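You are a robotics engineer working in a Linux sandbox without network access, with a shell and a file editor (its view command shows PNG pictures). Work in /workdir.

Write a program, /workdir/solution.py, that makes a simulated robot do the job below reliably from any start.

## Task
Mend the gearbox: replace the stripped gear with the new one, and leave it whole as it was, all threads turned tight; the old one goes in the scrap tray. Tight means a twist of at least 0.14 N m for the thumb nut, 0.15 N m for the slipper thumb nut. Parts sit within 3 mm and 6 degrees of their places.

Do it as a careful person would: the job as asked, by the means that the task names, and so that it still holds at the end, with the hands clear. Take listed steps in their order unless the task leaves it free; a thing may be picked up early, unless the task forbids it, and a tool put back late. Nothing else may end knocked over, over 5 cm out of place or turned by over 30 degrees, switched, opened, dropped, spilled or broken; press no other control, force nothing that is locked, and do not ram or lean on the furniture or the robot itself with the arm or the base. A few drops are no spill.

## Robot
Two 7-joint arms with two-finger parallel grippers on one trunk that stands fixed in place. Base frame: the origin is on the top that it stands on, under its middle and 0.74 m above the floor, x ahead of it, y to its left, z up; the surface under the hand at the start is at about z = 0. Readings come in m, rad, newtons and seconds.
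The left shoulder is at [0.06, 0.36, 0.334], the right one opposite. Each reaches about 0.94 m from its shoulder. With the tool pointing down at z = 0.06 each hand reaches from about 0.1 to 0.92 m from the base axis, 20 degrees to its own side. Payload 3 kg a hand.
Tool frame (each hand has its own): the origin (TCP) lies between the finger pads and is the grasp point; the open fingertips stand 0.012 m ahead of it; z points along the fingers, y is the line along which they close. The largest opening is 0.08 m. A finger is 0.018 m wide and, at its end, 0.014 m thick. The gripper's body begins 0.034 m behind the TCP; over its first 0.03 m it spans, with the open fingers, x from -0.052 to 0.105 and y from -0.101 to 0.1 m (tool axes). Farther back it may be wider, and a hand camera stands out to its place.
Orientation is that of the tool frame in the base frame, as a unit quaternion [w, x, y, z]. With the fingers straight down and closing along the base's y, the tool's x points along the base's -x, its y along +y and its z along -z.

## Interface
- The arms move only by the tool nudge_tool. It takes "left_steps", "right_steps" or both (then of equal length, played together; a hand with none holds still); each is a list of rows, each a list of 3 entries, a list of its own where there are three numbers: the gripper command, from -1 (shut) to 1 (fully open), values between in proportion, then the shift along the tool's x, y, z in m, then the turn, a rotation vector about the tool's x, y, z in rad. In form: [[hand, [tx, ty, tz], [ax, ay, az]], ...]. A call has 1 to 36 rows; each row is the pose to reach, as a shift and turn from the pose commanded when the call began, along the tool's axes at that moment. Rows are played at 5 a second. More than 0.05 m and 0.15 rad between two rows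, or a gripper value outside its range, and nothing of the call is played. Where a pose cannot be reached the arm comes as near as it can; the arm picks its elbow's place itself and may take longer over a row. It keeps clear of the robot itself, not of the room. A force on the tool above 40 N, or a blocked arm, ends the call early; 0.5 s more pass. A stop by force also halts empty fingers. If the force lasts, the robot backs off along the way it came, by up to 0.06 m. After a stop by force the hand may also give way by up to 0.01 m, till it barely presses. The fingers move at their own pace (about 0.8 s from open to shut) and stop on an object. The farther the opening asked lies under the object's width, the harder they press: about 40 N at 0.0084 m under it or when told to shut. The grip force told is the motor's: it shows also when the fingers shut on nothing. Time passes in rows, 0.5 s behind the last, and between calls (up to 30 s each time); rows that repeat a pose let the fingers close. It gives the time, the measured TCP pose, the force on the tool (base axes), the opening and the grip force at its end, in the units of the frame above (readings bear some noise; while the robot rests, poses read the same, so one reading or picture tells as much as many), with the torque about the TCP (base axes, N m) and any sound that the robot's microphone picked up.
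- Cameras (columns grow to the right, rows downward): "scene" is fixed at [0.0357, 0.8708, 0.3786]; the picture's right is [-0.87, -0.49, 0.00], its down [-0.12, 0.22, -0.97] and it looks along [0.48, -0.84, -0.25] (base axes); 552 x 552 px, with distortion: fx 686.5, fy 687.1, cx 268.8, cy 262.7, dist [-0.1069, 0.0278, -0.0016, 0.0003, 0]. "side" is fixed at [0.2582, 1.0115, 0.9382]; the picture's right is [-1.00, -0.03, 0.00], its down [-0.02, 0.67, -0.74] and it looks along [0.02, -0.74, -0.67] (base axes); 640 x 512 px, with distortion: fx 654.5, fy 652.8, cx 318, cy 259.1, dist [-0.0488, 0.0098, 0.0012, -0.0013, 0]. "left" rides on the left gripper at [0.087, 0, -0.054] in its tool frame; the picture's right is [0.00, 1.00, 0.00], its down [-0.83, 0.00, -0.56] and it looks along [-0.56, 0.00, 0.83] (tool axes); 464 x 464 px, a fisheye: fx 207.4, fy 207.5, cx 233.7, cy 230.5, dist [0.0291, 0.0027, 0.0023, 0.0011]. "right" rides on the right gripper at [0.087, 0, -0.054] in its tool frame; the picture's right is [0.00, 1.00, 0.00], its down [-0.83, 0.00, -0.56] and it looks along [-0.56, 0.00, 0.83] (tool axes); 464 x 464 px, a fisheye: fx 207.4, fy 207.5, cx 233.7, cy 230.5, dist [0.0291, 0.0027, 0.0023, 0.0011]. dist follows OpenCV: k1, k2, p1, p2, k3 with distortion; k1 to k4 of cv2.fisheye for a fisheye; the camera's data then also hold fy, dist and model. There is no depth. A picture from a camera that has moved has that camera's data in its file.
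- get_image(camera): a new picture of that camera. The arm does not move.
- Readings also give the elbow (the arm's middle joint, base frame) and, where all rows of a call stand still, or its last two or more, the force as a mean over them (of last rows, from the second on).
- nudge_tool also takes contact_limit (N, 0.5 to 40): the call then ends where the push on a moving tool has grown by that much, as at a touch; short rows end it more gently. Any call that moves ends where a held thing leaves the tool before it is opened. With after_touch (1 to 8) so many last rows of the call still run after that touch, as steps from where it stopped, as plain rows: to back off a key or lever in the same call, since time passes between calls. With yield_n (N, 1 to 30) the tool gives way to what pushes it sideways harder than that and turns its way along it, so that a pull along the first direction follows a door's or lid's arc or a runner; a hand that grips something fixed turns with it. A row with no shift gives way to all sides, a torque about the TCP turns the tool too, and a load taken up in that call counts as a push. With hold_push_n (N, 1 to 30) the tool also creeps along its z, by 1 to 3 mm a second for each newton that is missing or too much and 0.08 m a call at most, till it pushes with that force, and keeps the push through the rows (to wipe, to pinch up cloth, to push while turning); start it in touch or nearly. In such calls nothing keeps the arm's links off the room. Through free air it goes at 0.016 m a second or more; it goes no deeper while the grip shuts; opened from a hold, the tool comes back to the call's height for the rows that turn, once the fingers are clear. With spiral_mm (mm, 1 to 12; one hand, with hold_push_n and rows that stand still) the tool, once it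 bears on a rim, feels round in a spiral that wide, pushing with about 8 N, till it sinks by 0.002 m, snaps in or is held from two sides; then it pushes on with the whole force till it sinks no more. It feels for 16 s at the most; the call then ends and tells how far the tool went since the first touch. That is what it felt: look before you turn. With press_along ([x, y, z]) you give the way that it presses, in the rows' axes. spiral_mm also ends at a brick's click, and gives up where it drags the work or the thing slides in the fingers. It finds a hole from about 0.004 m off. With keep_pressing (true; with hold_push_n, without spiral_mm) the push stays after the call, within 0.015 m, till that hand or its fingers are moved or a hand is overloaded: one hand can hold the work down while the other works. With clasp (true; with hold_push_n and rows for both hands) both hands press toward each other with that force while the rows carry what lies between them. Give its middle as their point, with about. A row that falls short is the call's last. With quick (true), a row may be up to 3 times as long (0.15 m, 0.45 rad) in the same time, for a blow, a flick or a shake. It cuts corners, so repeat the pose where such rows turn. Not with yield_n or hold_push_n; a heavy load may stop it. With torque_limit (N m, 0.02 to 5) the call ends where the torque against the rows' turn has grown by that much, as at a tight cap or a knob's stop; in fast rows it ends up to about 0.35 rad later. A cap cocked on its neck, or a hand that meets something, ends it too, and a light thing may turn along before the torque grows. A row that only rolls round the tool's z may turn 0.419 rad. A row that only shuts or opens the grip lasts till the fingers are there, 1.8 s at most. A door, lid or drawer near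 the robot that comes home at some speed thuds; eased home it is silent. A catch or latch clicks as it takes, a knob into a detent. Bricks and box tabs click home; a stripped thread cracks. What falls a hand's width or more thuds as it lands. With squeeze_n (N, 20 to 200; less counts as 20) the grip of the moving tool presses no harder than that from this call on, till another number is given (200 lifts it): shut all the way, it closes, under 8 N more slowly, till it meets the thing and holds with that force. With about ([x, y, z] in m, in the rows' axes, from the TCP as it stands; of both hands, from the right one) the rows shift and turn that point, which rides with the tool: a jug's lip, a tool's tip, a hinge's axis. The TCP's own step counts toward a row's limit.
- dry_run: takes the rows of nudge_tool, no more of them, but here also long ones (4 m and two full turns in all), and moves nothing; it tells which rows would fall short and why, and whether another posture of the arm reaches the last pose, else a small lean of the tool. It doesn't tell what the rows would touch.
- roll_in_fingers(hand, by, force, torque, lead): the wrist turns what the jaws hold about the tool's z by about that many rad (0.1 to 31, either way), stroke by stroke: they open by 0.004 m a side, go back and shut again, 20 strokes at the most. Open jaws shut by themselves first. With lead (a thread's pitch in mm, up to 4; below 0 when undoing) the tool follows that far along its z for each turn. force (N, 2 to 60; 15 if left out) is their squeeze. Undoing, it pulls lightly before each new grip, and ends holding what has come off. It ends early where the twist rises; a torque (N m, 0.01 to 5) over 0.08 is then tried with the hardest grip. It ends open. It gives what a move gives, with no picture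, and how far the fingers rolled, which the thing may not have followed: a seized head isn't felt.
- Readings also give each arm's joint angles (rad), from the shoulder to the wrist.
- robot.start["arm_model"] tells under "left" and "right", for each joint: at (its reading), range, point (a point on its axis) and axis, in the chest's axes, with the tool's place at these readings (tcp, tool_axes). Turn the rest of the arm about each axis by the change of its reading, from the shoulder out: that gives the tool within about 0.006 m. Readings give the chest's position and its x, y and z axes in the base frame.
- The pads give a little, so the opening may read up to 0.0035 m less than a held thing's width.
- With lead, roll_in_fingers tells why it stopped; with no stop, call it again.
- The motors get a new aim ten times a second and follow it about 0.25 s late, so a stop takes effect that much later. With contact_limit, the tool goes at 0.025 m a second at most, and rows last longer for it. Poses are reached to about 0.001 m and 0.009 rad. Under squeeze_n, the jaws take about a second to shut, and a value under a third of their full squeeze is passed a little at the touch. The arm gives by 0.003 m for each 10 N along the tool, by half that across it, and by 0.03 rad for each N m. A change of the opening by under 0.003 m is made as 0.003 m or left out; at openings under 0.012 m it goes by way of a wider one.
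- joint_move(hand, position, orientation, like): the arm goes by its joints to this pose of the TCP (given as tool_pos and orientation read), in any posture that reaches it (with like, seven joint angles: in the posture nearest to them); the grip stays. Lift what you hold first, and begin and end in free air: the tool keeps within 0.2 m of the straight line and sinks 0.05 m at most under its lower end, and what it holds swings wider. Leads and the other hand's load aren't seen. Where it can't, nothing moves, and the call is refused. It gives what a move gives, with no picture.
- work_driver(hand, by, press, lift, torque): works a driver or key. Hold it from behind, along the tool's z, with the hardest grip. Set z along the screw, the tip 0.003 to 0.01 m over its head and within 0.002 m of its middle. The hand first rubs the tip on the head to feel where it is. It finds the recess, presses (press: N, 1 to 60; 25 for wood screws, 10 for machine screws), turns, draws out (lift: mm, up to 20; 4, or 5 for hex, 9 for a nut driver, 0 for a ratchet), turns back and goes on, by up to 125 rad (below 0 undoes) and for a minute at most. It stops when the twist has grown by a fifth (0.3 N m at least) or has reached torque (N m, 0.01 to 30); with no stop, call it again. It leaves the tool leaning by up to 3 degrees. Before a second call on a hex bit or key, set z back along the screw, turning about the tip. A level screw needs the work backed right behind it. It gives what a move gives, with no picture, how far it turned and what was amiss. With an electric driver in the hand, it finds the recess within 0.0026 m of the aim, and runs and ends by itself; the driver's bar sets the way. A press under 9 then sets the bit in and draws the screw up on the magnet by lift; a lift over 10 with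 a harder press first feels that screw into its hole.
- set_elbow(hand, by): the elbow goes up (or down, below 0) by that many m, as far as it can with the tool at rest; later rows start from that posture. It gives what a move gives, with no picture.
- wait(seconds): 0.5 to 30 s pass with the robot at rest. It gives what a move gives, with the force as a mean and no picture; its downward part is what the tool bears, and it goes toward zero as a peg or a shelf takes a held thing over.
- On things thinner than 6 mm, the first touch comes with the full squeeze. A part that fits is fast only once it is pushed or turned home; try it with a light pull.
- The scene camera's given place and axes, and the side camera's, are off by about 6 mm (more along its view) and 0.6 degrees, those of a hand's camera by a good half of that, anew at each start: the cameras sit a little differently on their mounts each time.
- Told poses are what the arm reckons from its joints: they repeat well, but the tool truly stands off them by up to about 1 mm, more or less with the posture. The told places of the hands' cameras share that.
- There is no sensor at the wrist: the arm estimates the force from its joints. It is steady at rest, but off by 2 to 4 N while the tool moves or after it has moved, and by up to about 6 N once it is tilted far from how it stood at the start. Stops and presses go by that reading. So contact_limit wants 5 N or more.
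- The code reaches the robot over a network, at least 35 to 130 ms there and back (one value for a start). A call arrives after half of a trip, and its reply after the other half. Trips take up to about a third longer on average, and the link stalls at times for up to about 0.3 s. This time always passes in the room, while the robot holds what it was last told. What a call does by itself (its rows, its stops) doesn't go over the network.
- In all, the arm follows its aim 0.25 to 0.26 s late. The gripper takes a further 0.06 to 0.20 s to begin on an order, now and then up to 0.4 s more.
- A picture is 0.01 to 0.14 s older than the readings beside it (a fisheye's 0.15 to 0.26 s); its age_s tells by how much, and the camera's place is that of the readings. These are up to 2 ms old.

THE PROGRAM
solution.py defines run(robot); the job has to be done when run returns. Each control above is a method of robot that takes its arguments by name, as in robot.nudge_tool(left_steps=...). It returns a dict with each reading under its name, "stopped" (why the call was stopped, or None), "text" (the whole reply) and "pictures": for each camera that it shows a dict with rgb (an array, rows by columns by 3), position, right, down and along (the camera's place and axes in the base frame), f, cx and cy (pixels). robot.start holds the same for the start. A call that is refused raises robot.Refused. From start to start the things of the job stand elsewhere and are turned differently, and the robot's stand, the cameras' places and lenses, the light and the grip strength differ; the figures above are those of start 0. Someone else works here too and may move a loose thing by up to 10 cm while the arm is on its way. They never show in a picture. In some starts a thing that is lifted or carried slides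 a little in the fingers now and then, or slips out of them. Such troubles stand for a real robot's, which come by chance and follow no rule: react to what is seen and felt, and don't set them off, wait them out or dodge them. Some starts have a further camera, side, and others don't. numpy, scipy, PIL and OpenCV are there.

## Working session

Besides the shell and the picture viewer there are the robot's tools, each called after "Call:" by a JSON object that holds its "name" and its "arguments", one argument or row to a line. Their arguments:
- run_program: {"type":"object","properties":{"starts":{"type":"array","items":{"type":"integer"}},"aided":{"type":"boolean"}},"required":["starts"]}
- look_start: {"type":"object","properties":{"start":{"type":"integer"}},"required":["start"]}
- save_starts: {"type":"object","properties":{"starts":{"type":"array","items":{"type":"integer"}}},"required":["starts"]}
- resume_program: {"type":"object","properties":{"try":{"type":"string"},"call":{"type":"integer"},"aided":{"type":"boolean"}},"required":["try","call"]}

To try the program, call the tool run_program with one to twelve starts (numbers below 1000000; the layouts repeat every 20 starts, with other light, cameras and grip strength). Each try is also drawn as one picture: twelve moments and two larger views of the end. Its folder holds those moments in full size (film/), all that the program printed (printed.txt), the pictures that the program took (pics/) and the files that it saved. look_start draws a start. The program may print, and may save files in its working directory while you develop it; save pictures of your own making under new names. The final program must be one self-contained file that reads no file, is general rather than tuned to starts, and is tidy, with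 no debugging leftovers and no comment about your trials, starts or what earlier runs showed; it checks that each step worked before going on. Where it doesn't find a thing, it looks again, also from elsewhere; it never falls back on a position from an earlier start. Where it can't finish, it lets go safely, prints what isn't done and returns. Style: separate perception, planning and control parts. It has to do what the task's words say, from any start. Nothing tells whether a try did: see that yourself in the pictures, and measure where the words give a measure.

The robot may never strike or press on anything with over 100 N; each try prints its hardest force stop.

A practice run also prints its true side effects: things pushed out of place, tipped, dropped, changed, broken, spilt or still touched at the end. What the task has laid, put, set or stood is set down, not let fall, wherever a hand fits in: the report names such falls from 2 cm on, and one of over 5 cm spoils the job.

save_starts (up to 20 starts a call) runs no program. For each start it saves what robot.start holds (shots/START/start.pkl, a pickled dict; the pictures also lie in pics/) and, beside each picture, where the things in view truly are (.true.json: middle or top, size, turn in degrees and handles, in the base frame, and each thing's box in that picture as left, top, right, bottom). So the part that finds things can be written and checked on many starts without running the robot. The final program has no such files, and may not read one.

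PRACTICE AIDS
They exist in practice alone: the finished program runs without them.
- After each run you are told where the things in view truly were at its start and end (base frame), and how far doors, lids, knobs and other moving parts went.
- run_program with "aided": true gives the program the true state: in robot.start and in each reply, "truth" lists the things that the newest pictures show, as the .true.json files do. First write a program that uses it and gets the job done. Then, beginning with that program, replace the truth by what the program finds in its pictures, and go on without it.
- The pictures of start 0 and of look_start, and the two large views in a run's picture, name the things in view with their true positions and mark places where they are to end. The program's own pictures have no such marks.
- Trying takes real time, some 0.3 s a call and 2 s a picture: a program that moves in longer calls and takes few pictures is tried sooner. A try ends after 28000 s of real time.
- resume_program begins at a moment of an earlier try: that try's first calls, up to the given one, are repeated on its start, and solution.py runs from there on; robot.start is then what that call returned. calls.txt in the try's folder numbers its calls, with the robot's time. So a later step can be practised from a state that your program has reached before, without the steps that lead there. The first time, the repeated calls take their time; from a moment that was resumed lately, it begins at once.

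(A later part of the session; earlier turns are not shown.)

```bash
cd /workdir && cat src/d_control.py
```

```text
# ======================================================================================
# Control
# ======================================================================================

SHUT = -1.0
STILL = [0.0, 0.0, 0.0]
MAX_ROWS = 36


class Slipped(Failure):
    """The part is no longer in the fingers."""


class Blocked(Failure):
    """The hand met something or could not get there."""


def grip_command(opening):
    return float(np.clip(opening / 0.04 - 1, -1, 1))


class Arm:
    """Moves one arm. It keeps track of the commanded pose, from which the robot counts each call's rows."""

    def __init__(self, robot, side):
        self.robot, self.side = robot, side
        self.reading = robot.start
        self.command = self.pose
        self.grip = grip_command(self.opening)
        self.held = None        # the kind of thing in the fingers
        self.terrain = None     # the map of the table, once there is one

    def read(self, name):
        return np.array(self.reading[f"{self.side}_{name}"], float)

    @property
    def opening(self):
        return float(self.read("opening"))

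    @property
    def pose(self):
        w, x, y, z = self.read("orientation")
        return Pose(self.read("tool_pos"), Rotation.from_quat([x, y, z, w]).as_matrix())

    @property
    def height(self):
        return self.read("tool_pos")[2]

    @property
    def aim(self):
        """The commanded pose, with the yaw unwrapped by the last joint's angle."""
        last_joint = self.read("joint angles")[6] * (1 if self.side == "left" else -1)
        roughly = bearing(self.command.position, self.side) + last_joint
        yaw = roughly + wrap(self.command.yaw - roughly)
        lean = pointing_down(yaw).T @ self.command.rotation
        return Aim(self.command.position, yaw, np.arctan2(lean[0, 2], lean[2, 2]))

    def picture(self):
        return self.robot.get_image(camera=self.side)["pictures"][self.side]

    def play(self, rows, loaded=False, **options):
        """Play rows and say whether they ran to their end. A loaded tool stands off its commanded pose."""
        self.reading = self.robot.nudge_tool(**{f"{self.side}_steps": rows}, **options)
        self.grip, shift, turn = rows[-1]
        asked = Pose(self.command.at(*shift).position, self.command.rotation @ Rotation.from_rotvec(turn).as_matrix())
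        if self.reading["stopped"] or "hold_push_n" in options:
            self.command = self.pose
        elif loaded:
            self.command = asked
        elif np.linalg.norm(asked.position - self.pose.position) > 0.002:
            self.command = self.pose
        else:
            miss = Rotation.from_matrix(asked.rotation.T @ self.pose.rotation).as_rotvec()
            self.command = Pose((asked.position + self.pose.position) / 2,
                                asked.rotation @ Rotation.from_rotvec(miss / 2).as_matrix())
        return not self.reading["stopped"]

    def rows_through(self, aims):
        rows, last = [], np.zeros(3)
        for aim in aims:
            turn = Rotation.from_matrix(self.command.rotation.T @ aim.pose.rotation).as_rotvec()
            long_way = turn * (1 - TURN / max(np.linalg.norm(turn), 1e-9))
            last = min(turn, long_way, key=lambda t: np.linalg.norm(t - last))
            rows.append([self.grip, self.command.local(aim.pose.position).tolist(), last.tolist()])
        return rows

    def line(self, goal, step, angle, start=None):
        start = start or self.aim
        return between(start, goal, int(max(1, np.ceil(np.linalg.norm(goal.position - start.position) / step),
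                                            np.ceil(np.hypot(goal.yaw - start.yaw, goal.tilt - start.tilt) / angle))))

    def glide(self, goal, step=0.035, angle=0.135, settle=0, **options):
        """Go straight to the goal and say whether the way was free."""
        while True:
            aims = self.line(goal, step, angle) + [goal] * settle
            free = self.play(self.rows_through(aims[:20]), **options)
            if self.held:
                self.check_hold()
            if not free or len(aims) <= 20:
                return free

    def move(self, goal, **options):
        """Go to the goal, setting out anew where the arm falls short."""
        for _ in range(4):
            if not self.glide(goal, **options):
                break
            if np.linalg.norm(self.pose.position - goal.position) < 0.0025 and abs(self.aim.yaw - goal.yaw) < 0.05:
                return
            self.command = self.pose
            if np.linalg.norm(self.read("contact_force")) > 12:
                break
        raise Blocked(f"the {self.side} hand did not get to {np.round(goal.position, 3)}")

    def rise(self, height=TRAVEL_HEIGHT, **options):
        """Go straight up. Close by the robot's own parts, most of the way will do."""
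        try:
            if self.height < height - 0.003:
                self.move(self.aim.at_height(height), **options)
        except Blocked:
            if self.reading["stopped"] or self.height < height - 0.04:
                raise

    def route(self, goal, then=()):
        """The corners of a way to over the goal, and on through further aims, that the arm can follow, or None."""
        start, over = (aim.at_height(max(aim.position[2], TRAVEL_HEIGHT)) for aim in (self.aim, goal))
        for way in routes(start, over, self.terrain and self.terrain.clearance()):
            aims = [aim for a, b in zip([self.aim, *way, *then], [*way, *then]) for aim in self.line(b, 1.0, 1.0, a)]
            if "fall short" not in self.robot.dry_run(**{f"{self.side}_steps": self.rows_through(aims)})["text"]:
                return way
        return None

    def can_reach(self, goal):
        return self.route(goal, then=(goal, goal.at_height(TRAVEL_HEIGHT))) is not None

    def first_in_reach(self, aims):
        for aim in aims:
            if self.can_reach(aim):
                return aim
        raise Blocked(f"no such place is in reach of the {self.side} hand")

    def travel(self, goal, **options):
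        """Go up to the travelling height and across to over the goal."""
        self.rise()
        way = self.route(goal)
        if way is None:
            raise Blocked(f"there is no way for the {self.side} hand to {np.round(goal.position, 3)}")
        pace = {} if self.held else {"step": 0.06, "angle": 0.3, "quick": True}
        for corner in way:
            self.move(corner, **pace, **options)

    def swing_to(self, pose, joints):
        """Go through free air by the joints, and end as near to these angles as the pose allows."""
        x, y, z, w = Rotation.from_matrix(pose.rotation).as_quat()
        self.reading = self.robot.joint_move(hand=self.side, position=pose.position.tolist(), orientation=[w, x, y, z], like=joints)
        self.command = self.pose

    def advance(self, by, **options):
        """Go along the fingers and say whether the way was free."""
        return self.play([[self.grip, [0.0, 0.0, z], STILL] for z in np.linspace(0, by, int(abs(by) / 0.01) + 2)[1:]], **options)

    def open(self, width, ease=0.0):
        """Open the fingers, drawing back by so much as they let go."""
        self.held = None
        self.play([[grip_command(width), [0.0, 0.0, -ease], STILL]])

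    def let_go(self):
        """Open the fingers a little if they are shut, and draw the hand up."""
        if self.grip == SHUT:
            self.open(self.opening + 0.012, ease=0.001)
        self.rise()

    def shut(self, squeeze=200):
        self.play([[SHUT, STILL, STILL]], loaded=True, squeeze_n=squeeze)

    def take(self, kind, squeeze=200):
        self.shut(squeeze)
        self.held = kind
        self.check_hold()

    def check_hold(self):
        """In the air, a part that has only shifted in the fingers still counts as held, so that it is put down gently."""
        if not -0.0045 < self.opening - self.held.width < 0.003:
            aloft = self.height > SHAFT_TOP + 0.02 and self.opening > 0.008
            self.held = replace(self.held, width=self.opening) if aloft else None
            raise Slipped("the fingers do not hold the part")

    def feel_in(self, push, width):
        """Press straight down, feeling round in a spiral of this width in millimetres where the part catches."""
        self.play([[SHUT, STILL, STILL]] * 10, hold_push_n=push, spiral_mm=width,
                  press_along=(-UP @ self.command.rotation).tolist())
        self.check_hold()

    @staticmethod
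    def roll_rows(grip, start, end, depth, pitch=0.0):
        """Rows that roll the tool from one angle to another, following a thread from this depth."""
        count = int(np.ceil(abs(end - start) / 0.41))
        return [[grip, [0.0, 0.0, float(depth + pitch * (a - start) / TURN)], [0.0, 0.0, float(a)]]
                for a in np.linspace(start, end, count + 1)[1:]]

    def roll(self, by, pitch=0.0, **options):
        """Roll the tool; a positive angle screws down."""
        return self.play(self.roll_rows(self.grip, 0.0, by, 0.0, pitch), **options)

    def wind_back(self, swing, opening):
        """Let go and roll back for a stroke of this swing."""
        self.held, loose = None, grip_command(opening)
        self.play([[loose, STILL, STILL], *self.roll_rows(loose, 0.0, -swing, 0.0)])

    def stroke(self, swing, pitch, opening, squeeze=200):
        """Let go, roll back, grip again and roll by the swing, in one call."""
        loose = grip_command(opening)
        self.play([[loose, STILL, STILL], *self.roll_rows(loose, 0.0, -swing, 0.0), [SHUT, STILL, [0.0, 0.0, float(-swing)]],
                   *self.roll_rows(SHUT, -swing, 0.0, 0.0, pitch)], loaded=True, squeeze_n=squeeze)
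        self.check_hold()

    def comes_away(self, pull=0.0035):
        """Pull lightly and say whether the held part follows; if it does not, ease off again."""
        before = self.height
        self.play([[SHUT, [0.0, 0.0, -pull], STILL]] * 2, loaded=True)
        if self.height - before > 0.0016:
            return True
        self.play([[SHUT, [0.0, 0.0, pull], STILL]], loaded=True)
        return False
```

```bash
cd /workdir && cat src/e_job.py
```

```text
# ======================================================================================
# The job
# ======================================================================================

TRIES = 5
LOOK_HEIGHT = 0.10
TIGHT = 0.25        # N m; the task asks for 0.14 and 0.15
NUT_SQUEEZE = 35    # N; the fingers then slip on a tight nut long before its thread gives
THREAD_TURNS = 6    # of each nut, from its first thread to its seat
BODY_CLEAR = SHAFT_TOP - 0.034      # from this height of the TCP on, the hand's body passes over the shaft
LEFT_PARKING = Aim(np.array([0.48, 0.50, 0.58]), 0.0)
LEFT_POSTURE = [0.87, -0.55, -0.82, 1.74, -0.40, 1.78, 0.04]        # turns its shoulder away from the right hand
MEETING = Aim(np.array([0.44, 0.0, 0.38]), -np.pi / 2, np.pi / 2)    # of the right hand when it passes a part to the left
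MEETING_POSTURE = [0.4, -0.09, 0.0, 2.51, 1.9, 1.3, 0.0]
APART = {"right": Aim(np.array([0.44, -0.26, 0.36]), 0.0), "left": Aim(np.array([0.43, 0.28, 0.35]), 0.0)}
APART_POSTURE = [0.1, -0.4, 0.0, 2.45, 0.0, 1.1, 0.1]


class Job:
    def __init__(self, robot):
        self.arm, self.left = Arm(robot, "right"), Arm(robot, "left")
        self.stack = gearbox_parts()
        self.old = Part("stripped gear", OLD_GEAR, IDLER_Y, 0.0222, 0.041)
        self.new = Part("new gear", NEW_GEAR, IDLER_Y, 0.0222, 0.041, home=False)
        self.tray = Part("scrap tray", TRAY, 0.0, 0.0, 0.0, home=False)
        self.camera = self.gearbox = self.terrain = self.cover_spot = None

    def steps(self):
        yield "find the gearbox, the new gear and the scrap tray", self.survey
        for part in self.stack:
            yield f"take off the {part.name}", partial(self.transfer, part, self.set_aside)
        yield "put the stripped gear in the scrap tray", partial(self.transfer, self.old, self.scrap)
        for part in [self.new, *reversed(self.stack)]:
            yield f"fit the {part.name}", partial(self.transfer, part, self.fit)
        yield "check the result", self.inspect

    # ---- looking

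    def look(self):
        """Take a picture, bring the map up to date, and give the view with the pixels that hide the table."""
        picture = self.arm.picture()
        self.camera = self.camera or Camera(picture)
        view = View(picture, self.camera, self.arm.pose, self.arm.opening)
        if self.terrain:
            hidden = view.blind | view.silhouette(self.gearbox, ENVELOPE, grow=2)
            if self.arm.held:
                hidden |= view.silhouette(held_pose(self.arm.held, self.arm.aim), self.arm.held.prisms, grow=14)
            self.terrain.update(view, hidden)
        return view

    def look_from(self, aim):
        self.arm.travel(aim, settle=2)
        return self.look()

    def park_left(self):
        self.left.let_go()
        self.left.rise(0.36)
        self.left.travel(LEFT_PARKING)
        self.left.swing_to(LEFT_PARKING.pose, LEFT_POSTURE)

    def survey(self):
        self.arm.rise(0.36)
        self.park_left()
        views = []
        for nudge in (0.0, 0.03, -0.03):
            self.arm.rise(0.3)
            views += [self.look_from(Aim(aim.position + [0, nudge, abs(nudge)], aim.yaw, aim.tilt)) for aim in survey_aims()]
            rough = find_gearbox(views)
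            if rough is not None:
                close = calibration_aims(rough)
                self.arm.travel(close[0].at_height(0.3))
                views += [self.look_from(aim) for aim in close]
                self.gearbox = calibrate(self.camera, views, rough)
            if self.gearbox is not None:
                break
        else:
            raise Failure("the gearbox was not found")
        self.terrain = self.arm.terrain = self.left.terrain = Terrain(views, self.gearbox)
        for part in (self.new, self.tray):
            if not any(self.spot(part, view) for view in views):
                self.look_for(part)
        places = resting_places(self.terrain, COVER, self.gearbox, self.kept_free(), self.gearbox.yaw + np.pi / 2)
        self.cover_spot = held_pose(COVER, self.arm.first_in_reach(places))

    def spot(self, part, view):
        """Look in this view for a part on the table, first where it was; note its place and say if it is there."""
        hidden = view.blind | view.silhouette(self.gearbox, ENVELOPE, grow=1)
        twins = [p.place for p in self.stack if p.kind is part.kind and p is not part and p.place is not None]

        def plain(seen, likeness, apart):
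            return (seen.likeness > likeness and seen.apart > apart and seen.on_table > 0.4 and seen.seen > 0.7
                    and all(np.linalg.norm(seen.pose.position - twin.position) > 0.012 for twin in twins))

        found = [] if part.place is None else [sight(view, part.kind, part.place, hidden)]
        found = [s for s in found if plain(s, 0.55, 0.65)] or [s for s in search(view, part.kind, hidden) if plain(s, 0.65, 0.87)]
        if found:
            self.moved(part, found[0].pose)
        return bool(found)

    def moved(self, part, place):
        """Note that a part now rests here, or with None that it has left the table."""
        if part.place is not None:
            self.terrain.mark(part.kind, part.place, False)
        if place is not None:
            self.terrain.mark(part.kind, place, True)
        part.place = place

    def look_for(self, part):
        """Look for a thing that stands on the table, from high up and then from close by."""
        self.arm.rise(0.3)
        aims = [*survey_aims(), *(aim for spot in search_spots(HUB) for aim in circle_aims(self.terrain, spot, 0.0)[1:3])]
        if not any(self.spot(part, self.look_from(aim)) for aim in aims if self.arm.route(aim)):
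            raise Failure(f"the {part.name} was not found")

    def things(self, but):
        """The gearbox as it stands and what rests on the table but this part, each as a pose and prisms."""
        others = [part for part in (*self.stack, self.old, self.new) if part is not but]
        return [(self.gearbox, gearbox_prisms(others)), (self.tray.place, TRAY_SHELL),
                *((part.place, part.kind.prisms) for part in others if part.place is not None)]

    def look_round(self, part, spot):
        """The pose of a part that lies in any way near this spot, or None."""
        self.arm.grip = grip_command(0.08)
        views = [self.look_from(aim) for aim in circle_aims(self.terrain, spot, self.arm.aim.yaw) if self.arm.route(aim)]
        seat = self.seat_of(part)
        return None if len(views) < 2 else locate(
            views, part.kind, self.things(part), self.terrain, [(c - 0.17, c + 0.17) for c in spot[:2]],
            [seat] if np.linalg.norm(seat.position[:2] - spot[:2]) < 0.03 else [])

    def find(self, part, spots):
        """The pose of a part that has got away, seen from right round it if the hand can get there, or None."""
        for spot in spots:
            pose = self.look_round(part, spot)
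            if pose is not None:
                far = np.linalg.norm(pose.position[:2] - spot[:2]) > 0.05
                return far and self.look_round(part, pose.position) or pose
        return None

    def seat_of(self, part):
        return self.gearbox.at(y=part.station, z=part.seat)

    def shows_home(self, part, view):
        """Say whether this view shows the part in its place; a nut that sits too high shows off to the side."""
        seat = self.seat_of(part)
        if part.pitch:
            seen = sight(view, part.kind, seat, view.blind)
            return seen.likeness > 0.4 and np.linalg.norm(seen.pose.position - seat.position) < 0.0022
        return Fit(view, part.kind, seat, view.blind).judge(seat).likeness > 0.4

    def in_tray(self, pose):
        return pose is not None and (np.abs(self.tray.place.local(pose.at(z=0.008).position)) < [0.03, 0.04, 0.021]).all()

    def shows_scrapped(self, view):
        """Say whether this view shows the old gear in the tray."""
        if not self.spot(self.tray, view):
            return False
        found = [sight(view, OLD_GEAR, self.old.place, view.blind), *search(view, OLD_GEAR, view.blind, TRAY_FLOOR)]
        return any(s.likeness > 0.5 and self.in_tray(s.pose) for s in found)

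    # ---- moving parts

    def kept_free(self):
        """The cells that are left free for the hand round the new gear and the tray, and for the cover."""
        wanted = [(self.new.place, NEW_GEAR, 0.018), (self.tray.place, TRAY, 0.004), (self.cover_spot, COVER, 0.0)]
        return sum(self.terrain.plan(pose, kind.prisms, margin) for pose, kind, margin in wanted if pose is not None) > 0

    def transfer(self, part, deliver):
        """Take a part from wherever it is and deliver it; after a mishap, find it again and start over."""
        for mishaps in range(TRIES + 1):
            try:
                self.take_off(part) if part.home else self.pick_up(part)
                return deliver(part)
            except (Slipped, Blocked):
                if mishaps == TRIES:
                    raise
            self.recover(part, mishaps)
            if part is self.old and self.in_tray(part.place):
                return None

    def close_on(self, kind, aim):
        """Come down over a part, the last of the way by feel."""
        self.arm.move(aim.raised(kind.height + 0.006))
        self.arm.move(aim, step=0.005, contact_limit=10)

    def take_off(self, part):
        kind = part.kind
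        aim = grip_aim(kind, self.seat_of(part), self.gearbox.yaw + part.swing[0] if part.pitch else None)
        if part.pitch:
            aim = aim.raised(max(0.0, BODY_CLEAR - aim.position[2]))
        self.arm.grip = grip_command(open_width(kind))
        self.arm.travel(aim)
        self.close_on(kind, aim)
        self.arm.take(kind)
        if part.pitch:
            self.unscrew(part)
        self.arm.move(self.arm.aim.at_height(part.entry + kind.grip_height + 0.008), step=0.004, contact_limit=15)
        part.home = False
        self.arm.rise()

    def pick_up(self, part):
        kind, aim = part.kind, None
        for _ in range(TRIES):
            expected = part.place
            aim = self.arm.first_in_reach(grasps(self.terrain, kind, expected, self.arm.aim.yaw))
            self.arm.grip = grip_command(open_width(kind))
            self.arm.travel(aim)
            self.arm.move(aim.at_height(LOOK_HEIGHT), settle=2)
            if not self.spot(part, self.look()):
                raise Slipped(f"the {part.name} is not where it was")
            if np.linalg.norm(part.place.position - expected.position) < 0.006:
                break
        else:
            raise Failure(f"the {part.name} does not keep still")
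        self.close_on(kind, grip_aim(kind, part.place, None if kind.period else aim.yaw))
        self.arm.take(kind)
        self.moved(part, None)
        self.arm.rise()

    def set_down(self, part, arm, aim):
        kind = arm.held
        arm.move(aim.raised(0.03))
        arm.glide(aim, step=0.005, contact_limit=8)
        if arm.height > aim.position[2] + 0.012:
            raise Blocked(f"something is under the {part.name}")
        arm.open(open_width(kind), ease=0.001)
        self.moved(part, held_pose(kind, aim))
        arm.rise()

    def set_aside(self, part):
        kind = self.arm.held
        if part.kind is COVER:
            self.cover_spot = None
        for _ in range(TRIES):
            aim = self.arm.first_in_reach(resting_places(self.terrain, kind, self.gearbox, self.kept_free(), self.arm.aim.yaw))
            self.look_from(aim)
            taken = self.terrain.loose & (self.terrain.plan(held_pose(kind, aim), kind.prisms, 0.004) > 0)
            if not taken.any() and hand_room(self.terrain.clearance(), aim, open_width(kind)) > 0:
                return self.set_down(part, self.arm, aim)
        raise Failure(f"there is no room for the {part.name}")

    def scrap(self, part):
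        for _ in range(TRIES):
            expected = self.tray.place
            aim = self.arm.first_in_reach(tray_aims(self.terrain, part.kind, expected, self.arm.aim.yaw))
            if not self.spot(self.tray, self.look_from(aim)):
                self.look_for(self.tray)
            elif np.linalg.norm(self.tray.place.position - expected.position) < 0.008:
                break
        else:
            raise Failure("the scrap tray does not keep still")
        self.set_down(part, self.arm, grip_aim(part.kind, self.tray.place.at(z=TRAY_FLOOR), aim.yaw))
        if not self.shows_scrapped(self.look()):
            raise Slipped(f"the {part.name} is not in the scrap tray")

    def fit(self, part):
        kind = part.kind
        home = grip_aim(kind, self.seat_of(part), self.gearbox.yaw + part.swing[1] if part.pitch else None)
        entry = home.at_height(part.entry + kind.grip_height)
        deep_enough = entry.position[2] + 0.002 if part.pitch else home.position[2] + 0.004
        self.arm.travel(home)
        self.arm.move(entry.raised(0.008), step=0.02)
        for width in (3, 4, 6):
            self.arm.feel_in(6 if part.pitch else 9, width)
            if self.arm.height < deep_enough:
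                break
        else:
            raise Blocked(f"the {part.name} does not go home")
        if part.pitch:
            self.screw_down(part, home)
        self.arm.open(open_width(kind))
        part.home = True
        self.arm.rise(settle=2)
        if not self.shows_home(part, self.look()):
            raise Slipped(f"the {part.name} is not in its place")

    # ---- threads

    def unscrew(self, part):
        """Undo the nut in the fingers, stroke by stroke, until it follows a light pull."""
        swing = part.swing[1] - part.swing[0]
        self.arm.roll(-swing, part.pitch, loaded=True)
        for stroke in range(1, int(14 * TURN / swing)):
            if stroke * swing > (THREAD_TURNS - 0.7) * TURN and self.arm.comes_away():
                return
            self.arm.stroke(-swing, part.pitch, part.kind.width + 0.010)
        raise Failure(f"the {part.name} does not come off")

    def screw_down(self, part, home):
        """Start the nut on its thread, run it down, and turn on until it stops three strokes in a row."""
        swing, loose = part.swing[1] - part.swing[0], part.kind.width + 0.010
        lowest = max(home.position[2], BODY_CLEAR) + 0.001
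        self.arm.shut(NUT_SQUEEZE)
        self.arm.roll(swing, hold_push_n=4)
        if self.arm.comes_away(0.0045):
            raise Blocked(f"the {part.name} does not take the thread")
        turned, stops = swing, 0
        while turned + swing < (THREAD_TURNS - 0.5) * TURN:
            self.arm.stroke(swing, part.pitch * (self.arm.height > lowest), loose, NUT_SQUEEZE)
            turned += swing
        while stops < 3:
            if turned > (THREAD_TURNS + 6) * TURN:
                raise Failure(f"the {part.name} does not come tight")
            self.arm.wind_back(home.yaw - self.arm.aim.yaw, loose)
            self.arm.move(home.at_height(lowest))
            self.arm.take(part.kind, NUT_SQUEEZE if turned < (THREAD_TURNS + 3) * TURN else 200)
            stops = 0 if self.arm.roll(swing, loaded=True, torque_limit=TIGHT) else stops + 1
            turned += swing

    # ---- mishaps

    def recover(self, part, earlier_mishaps):
        """Free the hand, find the part, and see to it that it is on its post or stands upright on the table.

        A part that is not seen is next felt for at its place in the gearbox.
        """
        tried = []
        for _ in range(2 * TRIES):
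            try:
                if self.arm.held:
                    self.set_aside(part)
                self.arm.let_go()
                spots = search_spots((part.place or self.arm.pose).position)
                self.moved(part, None)
                pose = self.find(part, spots if earlier_mishaps or tried else spots[:1])
                part.home = pose is None or self.on_post(part, pose)
                if part.home:
                    return None
                if part is self.old and self.in_tray(pose):
                    return self.moved(part, pose)
                if self.stands_free(part, pose) and (tried or earlier_mishaps < 2):
                    return self.moved(part, Pose.flat(*pose.position[:2], 0.0, pose.yaw))
                self.rescue(part, pose, tried)
            except (Slipped, Blocked):
                continue
        raise Failure(f"the {part.name} could not be set upright")

    def on_post(self, part, pose):
        off = self.seat_of(part).local(pose.position)
        return np.linalg.norm(off[:2]) < 0.004 and pose.lean < 0.17 and -0.004 < off[2] < (0.012 if part.pitch else 0.004)

    def stands_free(self, part, pose):
        """Say whether a part stands upright on the table, clear of the other things."""
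        outline = (pose.position + part.kind.rims @ pose.rotation.T) * [1, 1, 0] + 0.007 * UP
        return pose.lean < 0.17 and abs(pose.position[2]) < 0.0035 and free_space(outline, self.things(part)).min() > 0.006

    def rescue(self, part, pose, tried):
        """Take a part that lies anyhow, in a way that lets it be put down nearer to upright."""
        upturned = pose.lean > np.pi - 0.17 and abs(pose.position[2] - part.kind.height) < 0.0035
        if upturned:
            pose = Pose(np.array([*pose.position[:2], part.kind.height]), pointing_down(pose.yaw))
        ways = rescue_grips(part.kind, pose, self.things(part), self.terrain.surroundings(), tried)
        aim = self.arm.first_in_reach(aim for aim, _ in ways)
        kind = next(kind for other, kind in ways if other is aim)
        tried.append(aim)
        self.arm.grip = grip_command(open_width(kind))
        self.arm.travel(aim)
        self.arm.glide(aim, step=0.005, contact_limit=8)
        self.arm.shut()
        if self.arm.opening < 0.008:
            raise Slipped(f"the fingers missed the {part.name}")
        self.arm.held, in_hand = replace(kind, width=self.arm.opening), pose.seen_from(self.arm.pose)
        if not self.arm.glide(self.arm.aim.raised(0.02), step=0.005, contact_limit=15):
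            self.arm.held = None
            raise Blocked(f"the {part.name} is caught")
        if upturned:
            self.turn_over(part, in_hand)

    def turn_over(self, part, in_hand):
        """Pass an upturned part to the left hand, which can put it down the right way up."""
        right, left = self.arm, self.left
        right.travel(Aim(np.array([*HUB, 0.3]), 0.0))
        right.travel(APART["right"])
        right.swing_to(MEETING.pose, MEETING_POSTURE)
        taking, kind = taking_grip(part.kind, in_hand.carried_by(right.pose), right.pose)
        left.open(open_width(kind))
        left.swing_to(taking.at(z=-0.1), MEETING_POSTURE)
        left.advance(0.1, contact_limit=10)
        left.shut()
        if abs(left.opening - right.opening) < 0.004:
            left.held = kind
        (right if left.held else left).open(open_width(kind))
        left.advance(-0.1)
        for arm in (right, left):
            arm.swing_to(APART[arm.side].pose, APART_POSTURE)
        try:
            if left.held:
                aim = left.first_in_reach(resting_places(self.terrain, kind, self.gearbox, self.kept_free(), 0.0))
                left.travel(aim)
                self.set_down(part, left, aim)
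        finally:
            self.park_left()

    # ---- the end

    def inspect(self):
        """Look once more at the nuts, which hold all else, and into the tray."""
        views = [self.look_from(aim) for aim in calibration_aims(self.gearbox)[2:]]
        for part in self.stack:
            if part.pitch and not any(self.shows_home(part, view) for view in views):
                raise Failure(f"the {part.name} is not in its place")
        aims = tray_aims(self.terrain, OLD_GEAR, self.tray.place, self.arm.aim.yaw)
        if not any(self.shows_scrapped(self.look_from(aim)) for aim in aims if self.arm.route(aim)):
            raise Failure("the stripped gear is not seen in the scrap tray")

    def stand_clear(self):
        """Put down what the hand holds, let go, and draw the hand up."""
        if self.arm.held:
            self.arm.glide(self.arm.aim.at_height(0.0), step=0.005, contact_limit=6)
        if self.arm.grip == SHUT:
            self.arm.open(self.arm.opening + 0.012, ease=0.001)
        self.arm.glide(self.arm.aim.at_height(max(self.arm.height, 0.22)))


def run(robot):
    job = Job(robot)
    steps = list(job.steps())
    for index, (_, step) in enumerate(steps):
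        try:
            step()
        except (Failure, robot.Refused) as trouble:
            print(f"Stopped: {trouble}.")
            print("Not done: " + "; ".join(name for name, _ in steps[index:]) + ".")
            break
    else:
        print("The gearbox is mended and the stripped gear is in the scrap tray.")
    job.stand_clear()
```

```bash
cd /workdir && cat dev/wrap.py; echo ------; cat dev/p4.py; echo ------; cat dev/ed.py; echo -----; cat dev/sum.py; echo -----; cat dev/rec.py; cat dev/probe.sh
```

```text
# ---------------- development wrapper (not part of the final program)
import pickle as _pk, time as _tm, traceback as _tb
_LOG=open('log.txt','w'); _T0=_tm.time(); _ST={'n':0,'t':0,'truth':None,'tag':''}
def _log(*a): print(*a,file=_LOG,flush=True)
def _mm(v): return '('+','.join('%.1f'%(1e3*x) for x in v)+')'
class _Proxy:
    def __init__(s,r): s._r=r; s.start=r.start; s.Refused=r.Refused
    def __getattr__(s,name):
        f=getattr(s._r,name)
        def call(**kw):
            r=f(**kw); _ST['n']+=1
            if name=='get_image':
                pic=dict(r['pictures'][kw['camera']]); a=_ST['job'].arm
                pic.update(tool_pos=a.reading['right_tool_pos'],tool_q=a.reading['right_orientation'],opening=a.opening,truth=r.get('truth'),mount=None if _ST['job'].camera is None else _ST['job'].camera.mount.copy(),held=next((k for k,v in globals().items() if isinstance(v,Kind) and v.prisms is a.held.prisms and k.isupper()),None) if a.held else None,tag=_ST['tag'])
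                _pk.dump(pic,open('p%04d.pkl'%_ST['n'],'wb')); _ST['truth']=r.get('truth'); _ST.setdefault('T',[]).append(r.get('truth') or []); o=''
                if a.held and r.get('truth'):
                    for t in r['truth']:
                        if 'centre' in t and 'tilt' in t and np.linalg.norm(np.array(t['centre'])-a.pose.position)<0.03:
                            o+=' INHAND %s tool%s tilt %s yaw %s'%(t['name'],_mm((np.array(t['centre'])-a.pose.position)@pointing_down(a.aim.yaw)),t['tilt'],t['yaw'])
                _log('  %d pic'%_ST['n'],o)
            elif name=='dry_run':
                if 'every row' not in r['text']: _log('  %d dry'%_ST['n'],r['text'][:120])
            else:
                h='left' if 'left_steps' in kw or kw.get('hand')=='left' else 'right'; _ST['t']=r['time']; w,x,y,z=r[h+'_orientation']; R=Rotation.from_quat([x,y,z,w]).as_matrix()
                extra={k:v for k,v in r.items() if not k.startswith(('left','right','chest','stop')) and k not in('text','time','truth','pictures')}
                _log('  %d t%.1f'%(_ST['n'],r['time']),h[0],len(kw.get(h+'_steps',[])),_mm(r[h+'_tool_pos']),'y%.0f'%np.degrees(np.arctan2(-R[0,1],R[1,1])),'F',r[h+'_contact_force'],'Tz',r[h+'_wrist_torque'][2],'op %.1f'%(1e3*r[h+'_opening']),'g',r[h+'_grasp_force'],''.join(k[0] for k in kw if 'steps' not in k),('STOP '+r['stopped'][:150].replace('stopped in ','').replace('(right hand)','').split('; the comm')[0]) if r['stopped'] else '',extra or '')
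            return r
        return call
def _trace(cls,name,result=False):
    f=getattr(cls,name)
    def g(self,*a,**k):
        tag=name+' '+' '.join(x.name for x in a if isinstance(x,Part))
        if not result: _ST['tag']=tag; _log('>',tag,'t%.0f'%_ST['t'],'real%.0f'%(_tm.time()-_T0))
        try: r=f(self,*a,**k)
        except Exception as e: _log('! ',tag,type(e).__name__,e); raise
        if result: _log('=',tag,r if not isinstance(r,float) else round(r,2))
        return r
    setattr(cls,name,g)
for _n in [n for n in 'survey look_for recover take_off pick_up set_aside set_down scrap fit unscrew screw_down inspect stand_clear rescue turn_over'.split() if hasattr(Job,n)]: _trace(Job,_n)
for _n in ['spot','shows_home','shows_scrapped']: _trace(Job,_n,True)
for _n in ['comes_away']: _trace(Arm,_n,True)
_sight=sight
def sight(view,kind,guess,hidden,*a,**k):
    s=_sight(view,kind,guess,hidden,*a,**k)
    if _ST['job'].terrain:
        near=[t for t in _ST['truth'] or [] if 'tilt' in t and np.linalg.norm(np.array(t['centre'])-s.pose.at(z=kind.height/2).position)<0.008]
        near.sort(key=lambda t:np.linalg.norm(np.array(t['centre'])-s.pose.at(z=kind.height/2).position))
        _log('    sight',_mm(s.pose.position),'y%.1f L%.2f A%.2f T%.2f S%.2f'%(np.degrees(s.pose.yaw),s.likeness,s.apart,s.on_table,s.seen),*['ERR %s %s tilt %s yaw %s'%(t['name'],_mm(s.pose.at(z=kind.height/2).position-t['centre']),t['tilt'],t['yaw']) for t in near[:1]])
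    return s
_lr=Job.look_round
def _lr2(self,part,spot):
    _ST['T']=[]; n0=_ST['n']; t0=_tm.process_time(); p=_lr(self,part,spot)
    nm={'spur gear':'slipper spur gear'}.get(part.name,'thumb nut' if part.kind is THUMB_NUT else part.name)
    T={(tuple(np.round(t['centre'],3).tolist()),t['tilt']) for TT in _ST['T'] for t in TT if t['name']==nm and 'tilt' in t}
    _log('LOC',part.name,'at',_mm(spot[:2]),'calls',n0,_ST['n'],'->',p and (_mm(p.at(z=part.kind.height/2).position),round(np.degrees(p.lean))),'truth',T,'cpu%.0f'%(_tm.process_time()-t0)); return p
Job.look_round=_lr2
_sh=Job.shows_home
def _sh2(self,part,view):
    s=Fit(view,part.kind,self.seat_of(part),view.blind).judge(self.seat_of(part)); _log('    home L%.2f A%.2f S%.2f'%(s.likeness,s.apart,s.seen)); return _sh(self,part,view)
Job.shows_home=_sh2
_init=Job.__init__
def _i(self,robot): _init(self,robot); _ST['job']=self
Job.__init__=_i
_run=run
def run(robot):
    try: _run(_Proxy(robot))
    except Exception: _log(_tb.format_exc()); raise
    finally:
        j=_ST['job']
        if j.gearbox is not None: _log('gearbox',_mm(j.gearbox.position),np.degrees(j.gearbox.yaw),'mount',_mm(j.camera.mount))
        if j.terrain: _pk.dump((j.terrain.fixed,j.terrain.loose),open('terrain.pk','wb'))
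        _log('END t%.0f real%.0f'%(_ST['t'],_tm.time()-_T0))
------

# fault injection: flips by hand-over and deliberate drops
_rng=None; _PLAN={}
_glide=Arm.glide
def _g(self,goal,**k):
    J=_ST['job']; p=_PLAN.get('now')
    if p and self.held and self.side=='right' and self.height>0.125 and goal.position[2]>0.125:
        post=J.seat_of(p[0]).position[:2]; a,b=self.aim.position[:2],goal.position[:2]
        if np.linalg.norm(a-b)>0.03:
            S=[s for s in between(self.aim,goal,60) if abs(np.linalg.norm(s.position[:2]-post)-p[1])<0.006]
            if S:
                _PLAN['now']=None; held=self.held; _glide(self,S[0]); self.open(0.08); self.shut(); self.held=held; _log('INJECT drop',p[0].name,_mm(S[0].position)); self.check_hold()
    return _glide(self,goal,**k)
Arm.glide=_g
def _flip(J,part):
    k=part.kind; J.take_off(part) if part.home else J.pick_up(part)
    P=held_pose(k,J.arm.aim); P=P.turned(np.pi*P.rotation[:,1],k.waist); _log('INJECT flip',part.name)
    J.turn_over(part,P.seen_from(J.arm.pose)); J.recover(part,0)
_tr=Job.transfer
def _t(J,part,deliver):
    key=(part.name,'off' if part.home else 'on')
    if key in _PLAN['flips']: _flip(J,part)
    _PLAN['now']=(part,_rng.uniform(0.008,0.06)) if key in _PLAN['drops'] else None
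    try: return _tr(J,part,deliver)
    finally: _PLAN['now']=None
Job.transfer=_t
_sv=Job.survey
def _s(J):
    _sv(J)
    if _PLAN['first']: _flip(J,J.new)
Job.survey=_s
_run2=run
def run(robot):
    global _rng
    _rng=np.random.default_rng(int(abs(robot.start['left_tool_pos'][0])*1e4)+SEED)
    names=[p.name for p in gearbox_parts()]; keys=[(n,'off') for n in names+['stripped gear']]+[(n,'on') for n in names+['new gear']]
    _PLAN['drops']=[keys[i] for i in _rng.permutation(len(keys))[:NDROP]]
    _PLAN['flips']=[(['pressure plate','inner slipper plate','gear cover'][_rng.integers(3)],'off')] if FLIPS else []; _PLAN['first']=FLIPS>1
    _log('PLAN',_PLAN); _run2(robot)
SEED,NDROP,FLIPS=0,4,1
------
def sub(f,a,b,n=1):
    s=open(f).read(); assert s.count(a)>=1,(f,a); open(f,'w').write(s.replace(a,b) if n==0 else s.replace(a,b,n))
def between(f,a,b,new):
    s=open(f).read(); i=s.index(a); j=s.index(b,i) if b else len(s); open(f,'w').write(s[:i]+new+s[j:])
A,B,C,D,E=['/workdir/src/'+x for x in 'a_model.py b_percept.py c_plan.py d_control.py e_job.py'.split()]
-----
import sys,re,glob
# short digest of runs: failures, force stops, odd in-hand poses, odd grip, sighting errors
for d in sorted(glob.glob(f'/workdir/runs/{sys.argv[1]}_start*')):
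    L=open(d+'/log.txt').read().split('\n'); print('==',d.split('/')[-1],L[-2] if len(L)>1 else '', '|',[l for l in L if l.startswith('gearbox')][:1]); step=''
    for l in L:
        if l.startswith('>'): step=l
        o=None
        if l.startswith('!') or 'passed its limit' in l or 'blocked' in l or 'left the' in l or 'sound' in l or 'heard' in l or 'Traceback' in l or (l.startswith('=') and l.endswith('False') and 'comes_away' not in l): o=l
        m=re.search(r'INHAND (.*?) tool\((.*?)\) tilt (\d+)',l)
        if m:
            x,y,z=map(float,m[2].split(','))
            if abs(x+(7.7 if 'cover' in m[1] else 0))>2 or abs(y)>2 or int(m[3])>2: o=l
        m=re.search(r'home L([\d.]+)',l)
        if m and float(m[1])<0.6: o=l
        m=re.search(r'ERR .*?\((.*?)\)',l)
        if m and max(abs(float(x)) for x in m[1].split(','))>3.0: o=l
        if o: print('  ',step[2:].split(' real')[0],'|',o.strip()[:int(sys.argv[2]) if len(sys.argv)>2 else 170])
-----
import sys,glob,re
for d in sorted(glob.glob(f'/workdir/runs/{sys.argv[1]}_start'+(sys.argv[2] if len(sys.argv)>2 else '*'))):
    print('==',d.split('/')[-1]); last=''; n='0'
    for l in open(d+'/log.txt'):
        m=re.match(r'  (\d+) ',l)
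        if m: n=m[1]
        if l.startswith(('INJECT','LOC','!','END','Traceback')) or 'passed its limit' in l or 'blocked' in l or l.startswith(('> rescue','> turn_over')):
            o=re.sub(r' real\d+| calls \d+ \d+| cpu\d+|slipper |thumb |by the ','',l.strip()).replace("'",'')[:175]
            if o[:40]!=last[:40]: print(n,o)
            last=o
#!/bin/sh
# usage: probe.sh file.py  -> solution.py = dev build + probe (which redefines run)
cd /workdir; ./build.sh dev; cat "$1" >> solution.py; python3 -m py_compile solution.py
```

```bash
cd /workdir && cat dev/t_common.py; echo ------; cat dev/t16.py; echo -----; cat dev/t_drop.py; ls runs | tail -20; ls dev; nproc; free -g
```

```text
import sys,pickle,glob,json,time
exec(''.join(open(f).read() for f in sorted(glob.glob('/workdir/src/[a-e]_*.py'))))
np.set_printoptions(precision=4,suppress=True)
def load(f): return pickle.load(open(f if f.endswith('.pkl') else f'/workdir/runs/{f}.pkl','rb'))
PCOL={'table':(90,70,40),'red':(255,0,0),'blue':(0,0,255),'green':(0,255,0),'orange':(255,170,0),'brown':(255,0,255),'grey':(200,200,200),'black':(0,120,120)}
def classes(v):
    M=np.stack([v.match(p) for p in PCOL]); C=np.array(list(PCOL.values()))
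    return (C[M.argmax(0)]*M.max(0)[...,None]).astype(np.uint8)
def overlay(rgb,v,kind,pose,s=1):
    m=v.silhouette(pose,kind.prisms).astype(np.uint8); im=rgb.copy(); im[(cv2.dilate(m,np.ones((3,3)))-m)>0]=(0,255,255); return im
def grid(ims,cols,name='t1.png',s=1):
    ims=list(ims)+[np.zeros_like(ims[0])]*(-len(ims)%cols)
    im=np.vstack([np.hstack(ims[i:i+cols]) for i in range(0,len(ims),cols)])
    cv2.imwrite('/workdir/'+name,cv2.resize(im,None,fx=s,fy=s,interpolation=cv2.INTER_AREA if s<1 else cv2.INTER_NEAREST)[...,::-1])

def S(s): return f'({s.pose.position[0]*1e3:.1f},{s.pose.position[1]*1e3:.1f},{np.degrees(s.pose.yaw):.0f}) L{s.likeness:.2f} A{s.apart:.2f} T{s.on_table:.2f} S{s.seen:.2f}'
def mkview(p,cam):
    q=p['tool_q']; return View(p,cam,Pose(np.array(p['tool_pos']),Rotation.from_quat([*q[1:],q[0]]).as_matrix()),p['opening'])
def terrain_image(T,marks=()):
    H=np.maximum(T.fixed,T.loose*T.LOW); im=cv2.applyColorMap((np.sqrt(H/0.3)*255).astype(np.uint8),cv2.COLORMAP_TURBO)[...,::-1].copy(); im[H==0]=(230,230,230)
    for m,c in marks: im[m>0]=c
    return im[::-1,::-1]
------
exec(open('/workdir/dev/t_drop.py').read())
D=drops(sys.argv[1])
_ff=fit_freely; F=[]
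def fit_freely(*a):
    F.append(_ff(*a)); F[-1].g=a[3].at(z=a[2].height/2).position; return F[-1]
def case(i):
    F.clear()
    o=D[i]; V,k,things=setup(o); t=o['truth']; t0=time.time()
    P=locate(V,k,things,terrain_of(o,things[0][0]),[(c-0.16,c+0.16) for c in o['at'][:2]])
    s=f"{i} {o['part'][:10]:10s} d{np.abs(np.subtract(t['centre'][:2],o['at'][:2])).max():.2f} t{t['tilt']:<3d} {time.time()-t0:.0f}s n{len(F)} {'FOUND' if P else '-'} g{[round(1e3*np.linalg.norm(f.g-t['centre'])) for f in F]}"
    for f in F[-1:]: s+=' | e(%.0f,%.0f,%.0f) l%.0f L%.2f A%.2f S%.2f N%.2f'%(*(1e3*(f.pose.at(z=k.height/2).position-t['centre'])),np.degrees(f.pose.lean),f.likeness,f.apart,f.seen,f.news)
    return s,crops(V,t['centre'],k,P,str(i),28,3)
idx=[int(x) for x in sys.argv[2:]] or [i for i,o in enumerate(D) if o['truth']]
with Pool(2) as P: R=P.map(case,idx,1)
for s,_ in R: print(s)
grid([im for _,ims in R[:12] for im in ims],8)
-----
exec(open('/workdir/dev/t_common.py').read())
sys.path.insert(0,'/workdir/dev'); from drops import drops
from multiprocessing import Pool
K={'slipper thumb nut':SLIPPER_NUT,'thumb nut':THUMB_NUT,'slipper spring':SPRING,'pressure plate':PRESSURE_PLATE,'slipper spur gear':SPUR_GEAR,'inner slipper plate':INNER_PLATE,'gear cover':COVER,'new gear':NEW_GEAR,'stripped gear':OLD_GEAR,'scrap tray':TRAY}
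def setup(o):
    cam=Camera(load(sorted(glob.glob(o['dir']+'/p*.pkl'))[0])); V=[]; T={}
    for n in o['pics']:
        p=load(f"{o['dir']}/p{n:04d}.pkl"); cam.mount=p['mount']; V.append(mkview(p,cam))
        for t in p['truth']:
            if 'tilt' in t: T[t['name'],tuple(np.round(t['centre'],2))]=t
    g=[t for (n,_),t in T.items() if n=='differential gear'][0]['centre']; G=Pose.flat(g[0],g[1]-0.029)
    parts=gearbox_parts()+[Part("stripped gear", OLD_GEAR, IDLER_Y, 0.0222, 0.041),Part("new gear", NEW_GEAR, IDLER_Y, 0.0222, 0.041)]
    for p in parts: p.home=p.name in o['home']
    part=[p for p in parts if p.name==o['part']][0]
    athome=lambda t:any(p.home and np.linalg.norm(G.at(y=p.station,z=p.seat+p.kind.height/2).position-t['centre'])<0.005 for p in parts)
    things=[(G,gearbox_prisms(parts))]+[(Pose.flat(*t['centre'][:2],t['centre'][2]-K[n].height/2,np.radians(t['yaw']+90)),K[n].prisms) for (n,_),t in T.items() if n in K and not athome(t) and np.linalg.norm(np.subtract(t['centre'],o['truth']['centre']))>0.004]
    return V,part.kind,things
def crops(V,c3,kind=None,pose=None,label='',r=32,s=3):
    ims=[]
    for v in V[:4]:
        c=np.clip(v.project(np.array(c3)).astype(int),0,463); rgb=np.clip(v.rgb,0,255).astype(np.uint8)
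        im=cv2.resize(np.pad(rgb,((r,r),(r,r),(0,0)))[c[1]:c[1]+2*r,c[0]:c[0]+2*r],None,fx=s,fy=s,interpolation=cv2.INTER_CUBIC)
        if pose is not None:
            for p in kind.prisms:
                if p.high>p.low or p.face=='hole':
                    for z in {p.low,p.high}:
                        for y in {p.core[1],p.core[3]}:
                            q=(v.project(np.array([pose.at(p.radius*np.cos(a),y+p.radius*np.sin(a),z).position for a in np.arange(16)*TURN/16]))-c+r+0.5)*s-0.5
                            for u in q: cv2.circle(im,tuple(np.round(u).astype(int).tolist()),1,(0,255,255) if z>kind.height/2 else (255,255,0),-1)
        cv2.putText(im,label,(2,12),0,0.45,(255,0,255),1); ims.append(im)
    return ims+[ims[0]*0]*(4-len(ims))
def terrain_of(o,G):
    fs=sorted(glob.glob(o['dir']+'/p*.pkl'))[:9]; P=[load(f) for f in fs]; cam=Camera(P[0]); cam.mount=P[-1]['mount']
    return Terrain([mkview(p,cam) for p in P[:8]],G)
def case_of(run,start,n0,n1,part,home):
    d=f'/workdir/runs/{run}_start{start}'; pics=[int(f[-8:-4]) for f in sorted(glob.glob(d+'/p*.pkl')) if n0<int(f[-8:-4])<=n1]
    T=[t for n in pics for t in load(f'{d}/p{n:04d}.pkl')['truth'] if t['name']==part]
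    return dict(dir=d,pics=pics,part=part,home=home,truth=T[0],at=load(f'{d}/p{pics[0]:04d}.pkl')['tool_pos'])
_H=['thumb nut by the differential','thumb nut by the slipper','gear cover','stripped gear']
_d=drops
def drops(run):
    D=_d(run)
    if run=='022': D+=[case_of('024',2,232,249,'inner slipper plate',_H),case_of('024',2,254,272,'inner slipper plate',_H),case_of('024',0,428,446,'inner slipper plate',_H)]
    return D
019_start8
019_start9
020_start0
020_start1
020_start2
020_start3
021_start12
021_start13
021_start6
021_start8
022_start0
022_start11
022_start3
022_start7
023_start0
023_start5
024_start0
024_start10
024_start2
024_start9
base.py
camutil.py
col1.py
drops.py
e1.py
e10.py
e2.py
e3.py
e4.py
e5.py
e6.py
e7.py
e8.py
e9.py
ed.py
fk.py
p1.py
p2.py
p3.py
p4.py
probe.sh
rec.py
sum.py
t1.py
t10.py
t11.py
t12.py
t13.py
t14.py
t15.py
t16.py
t17.py
t2.py
t3.py
t4.py
t5.py
t6.py
t7.py
t8.py
t9.py
t_common.py
t_drop.py
v1.py
wrap.py
2
               total        used        free      shared  buff/cache   available
Mem:               3           0           3           0           0           3
Swap:              0           0           0
```

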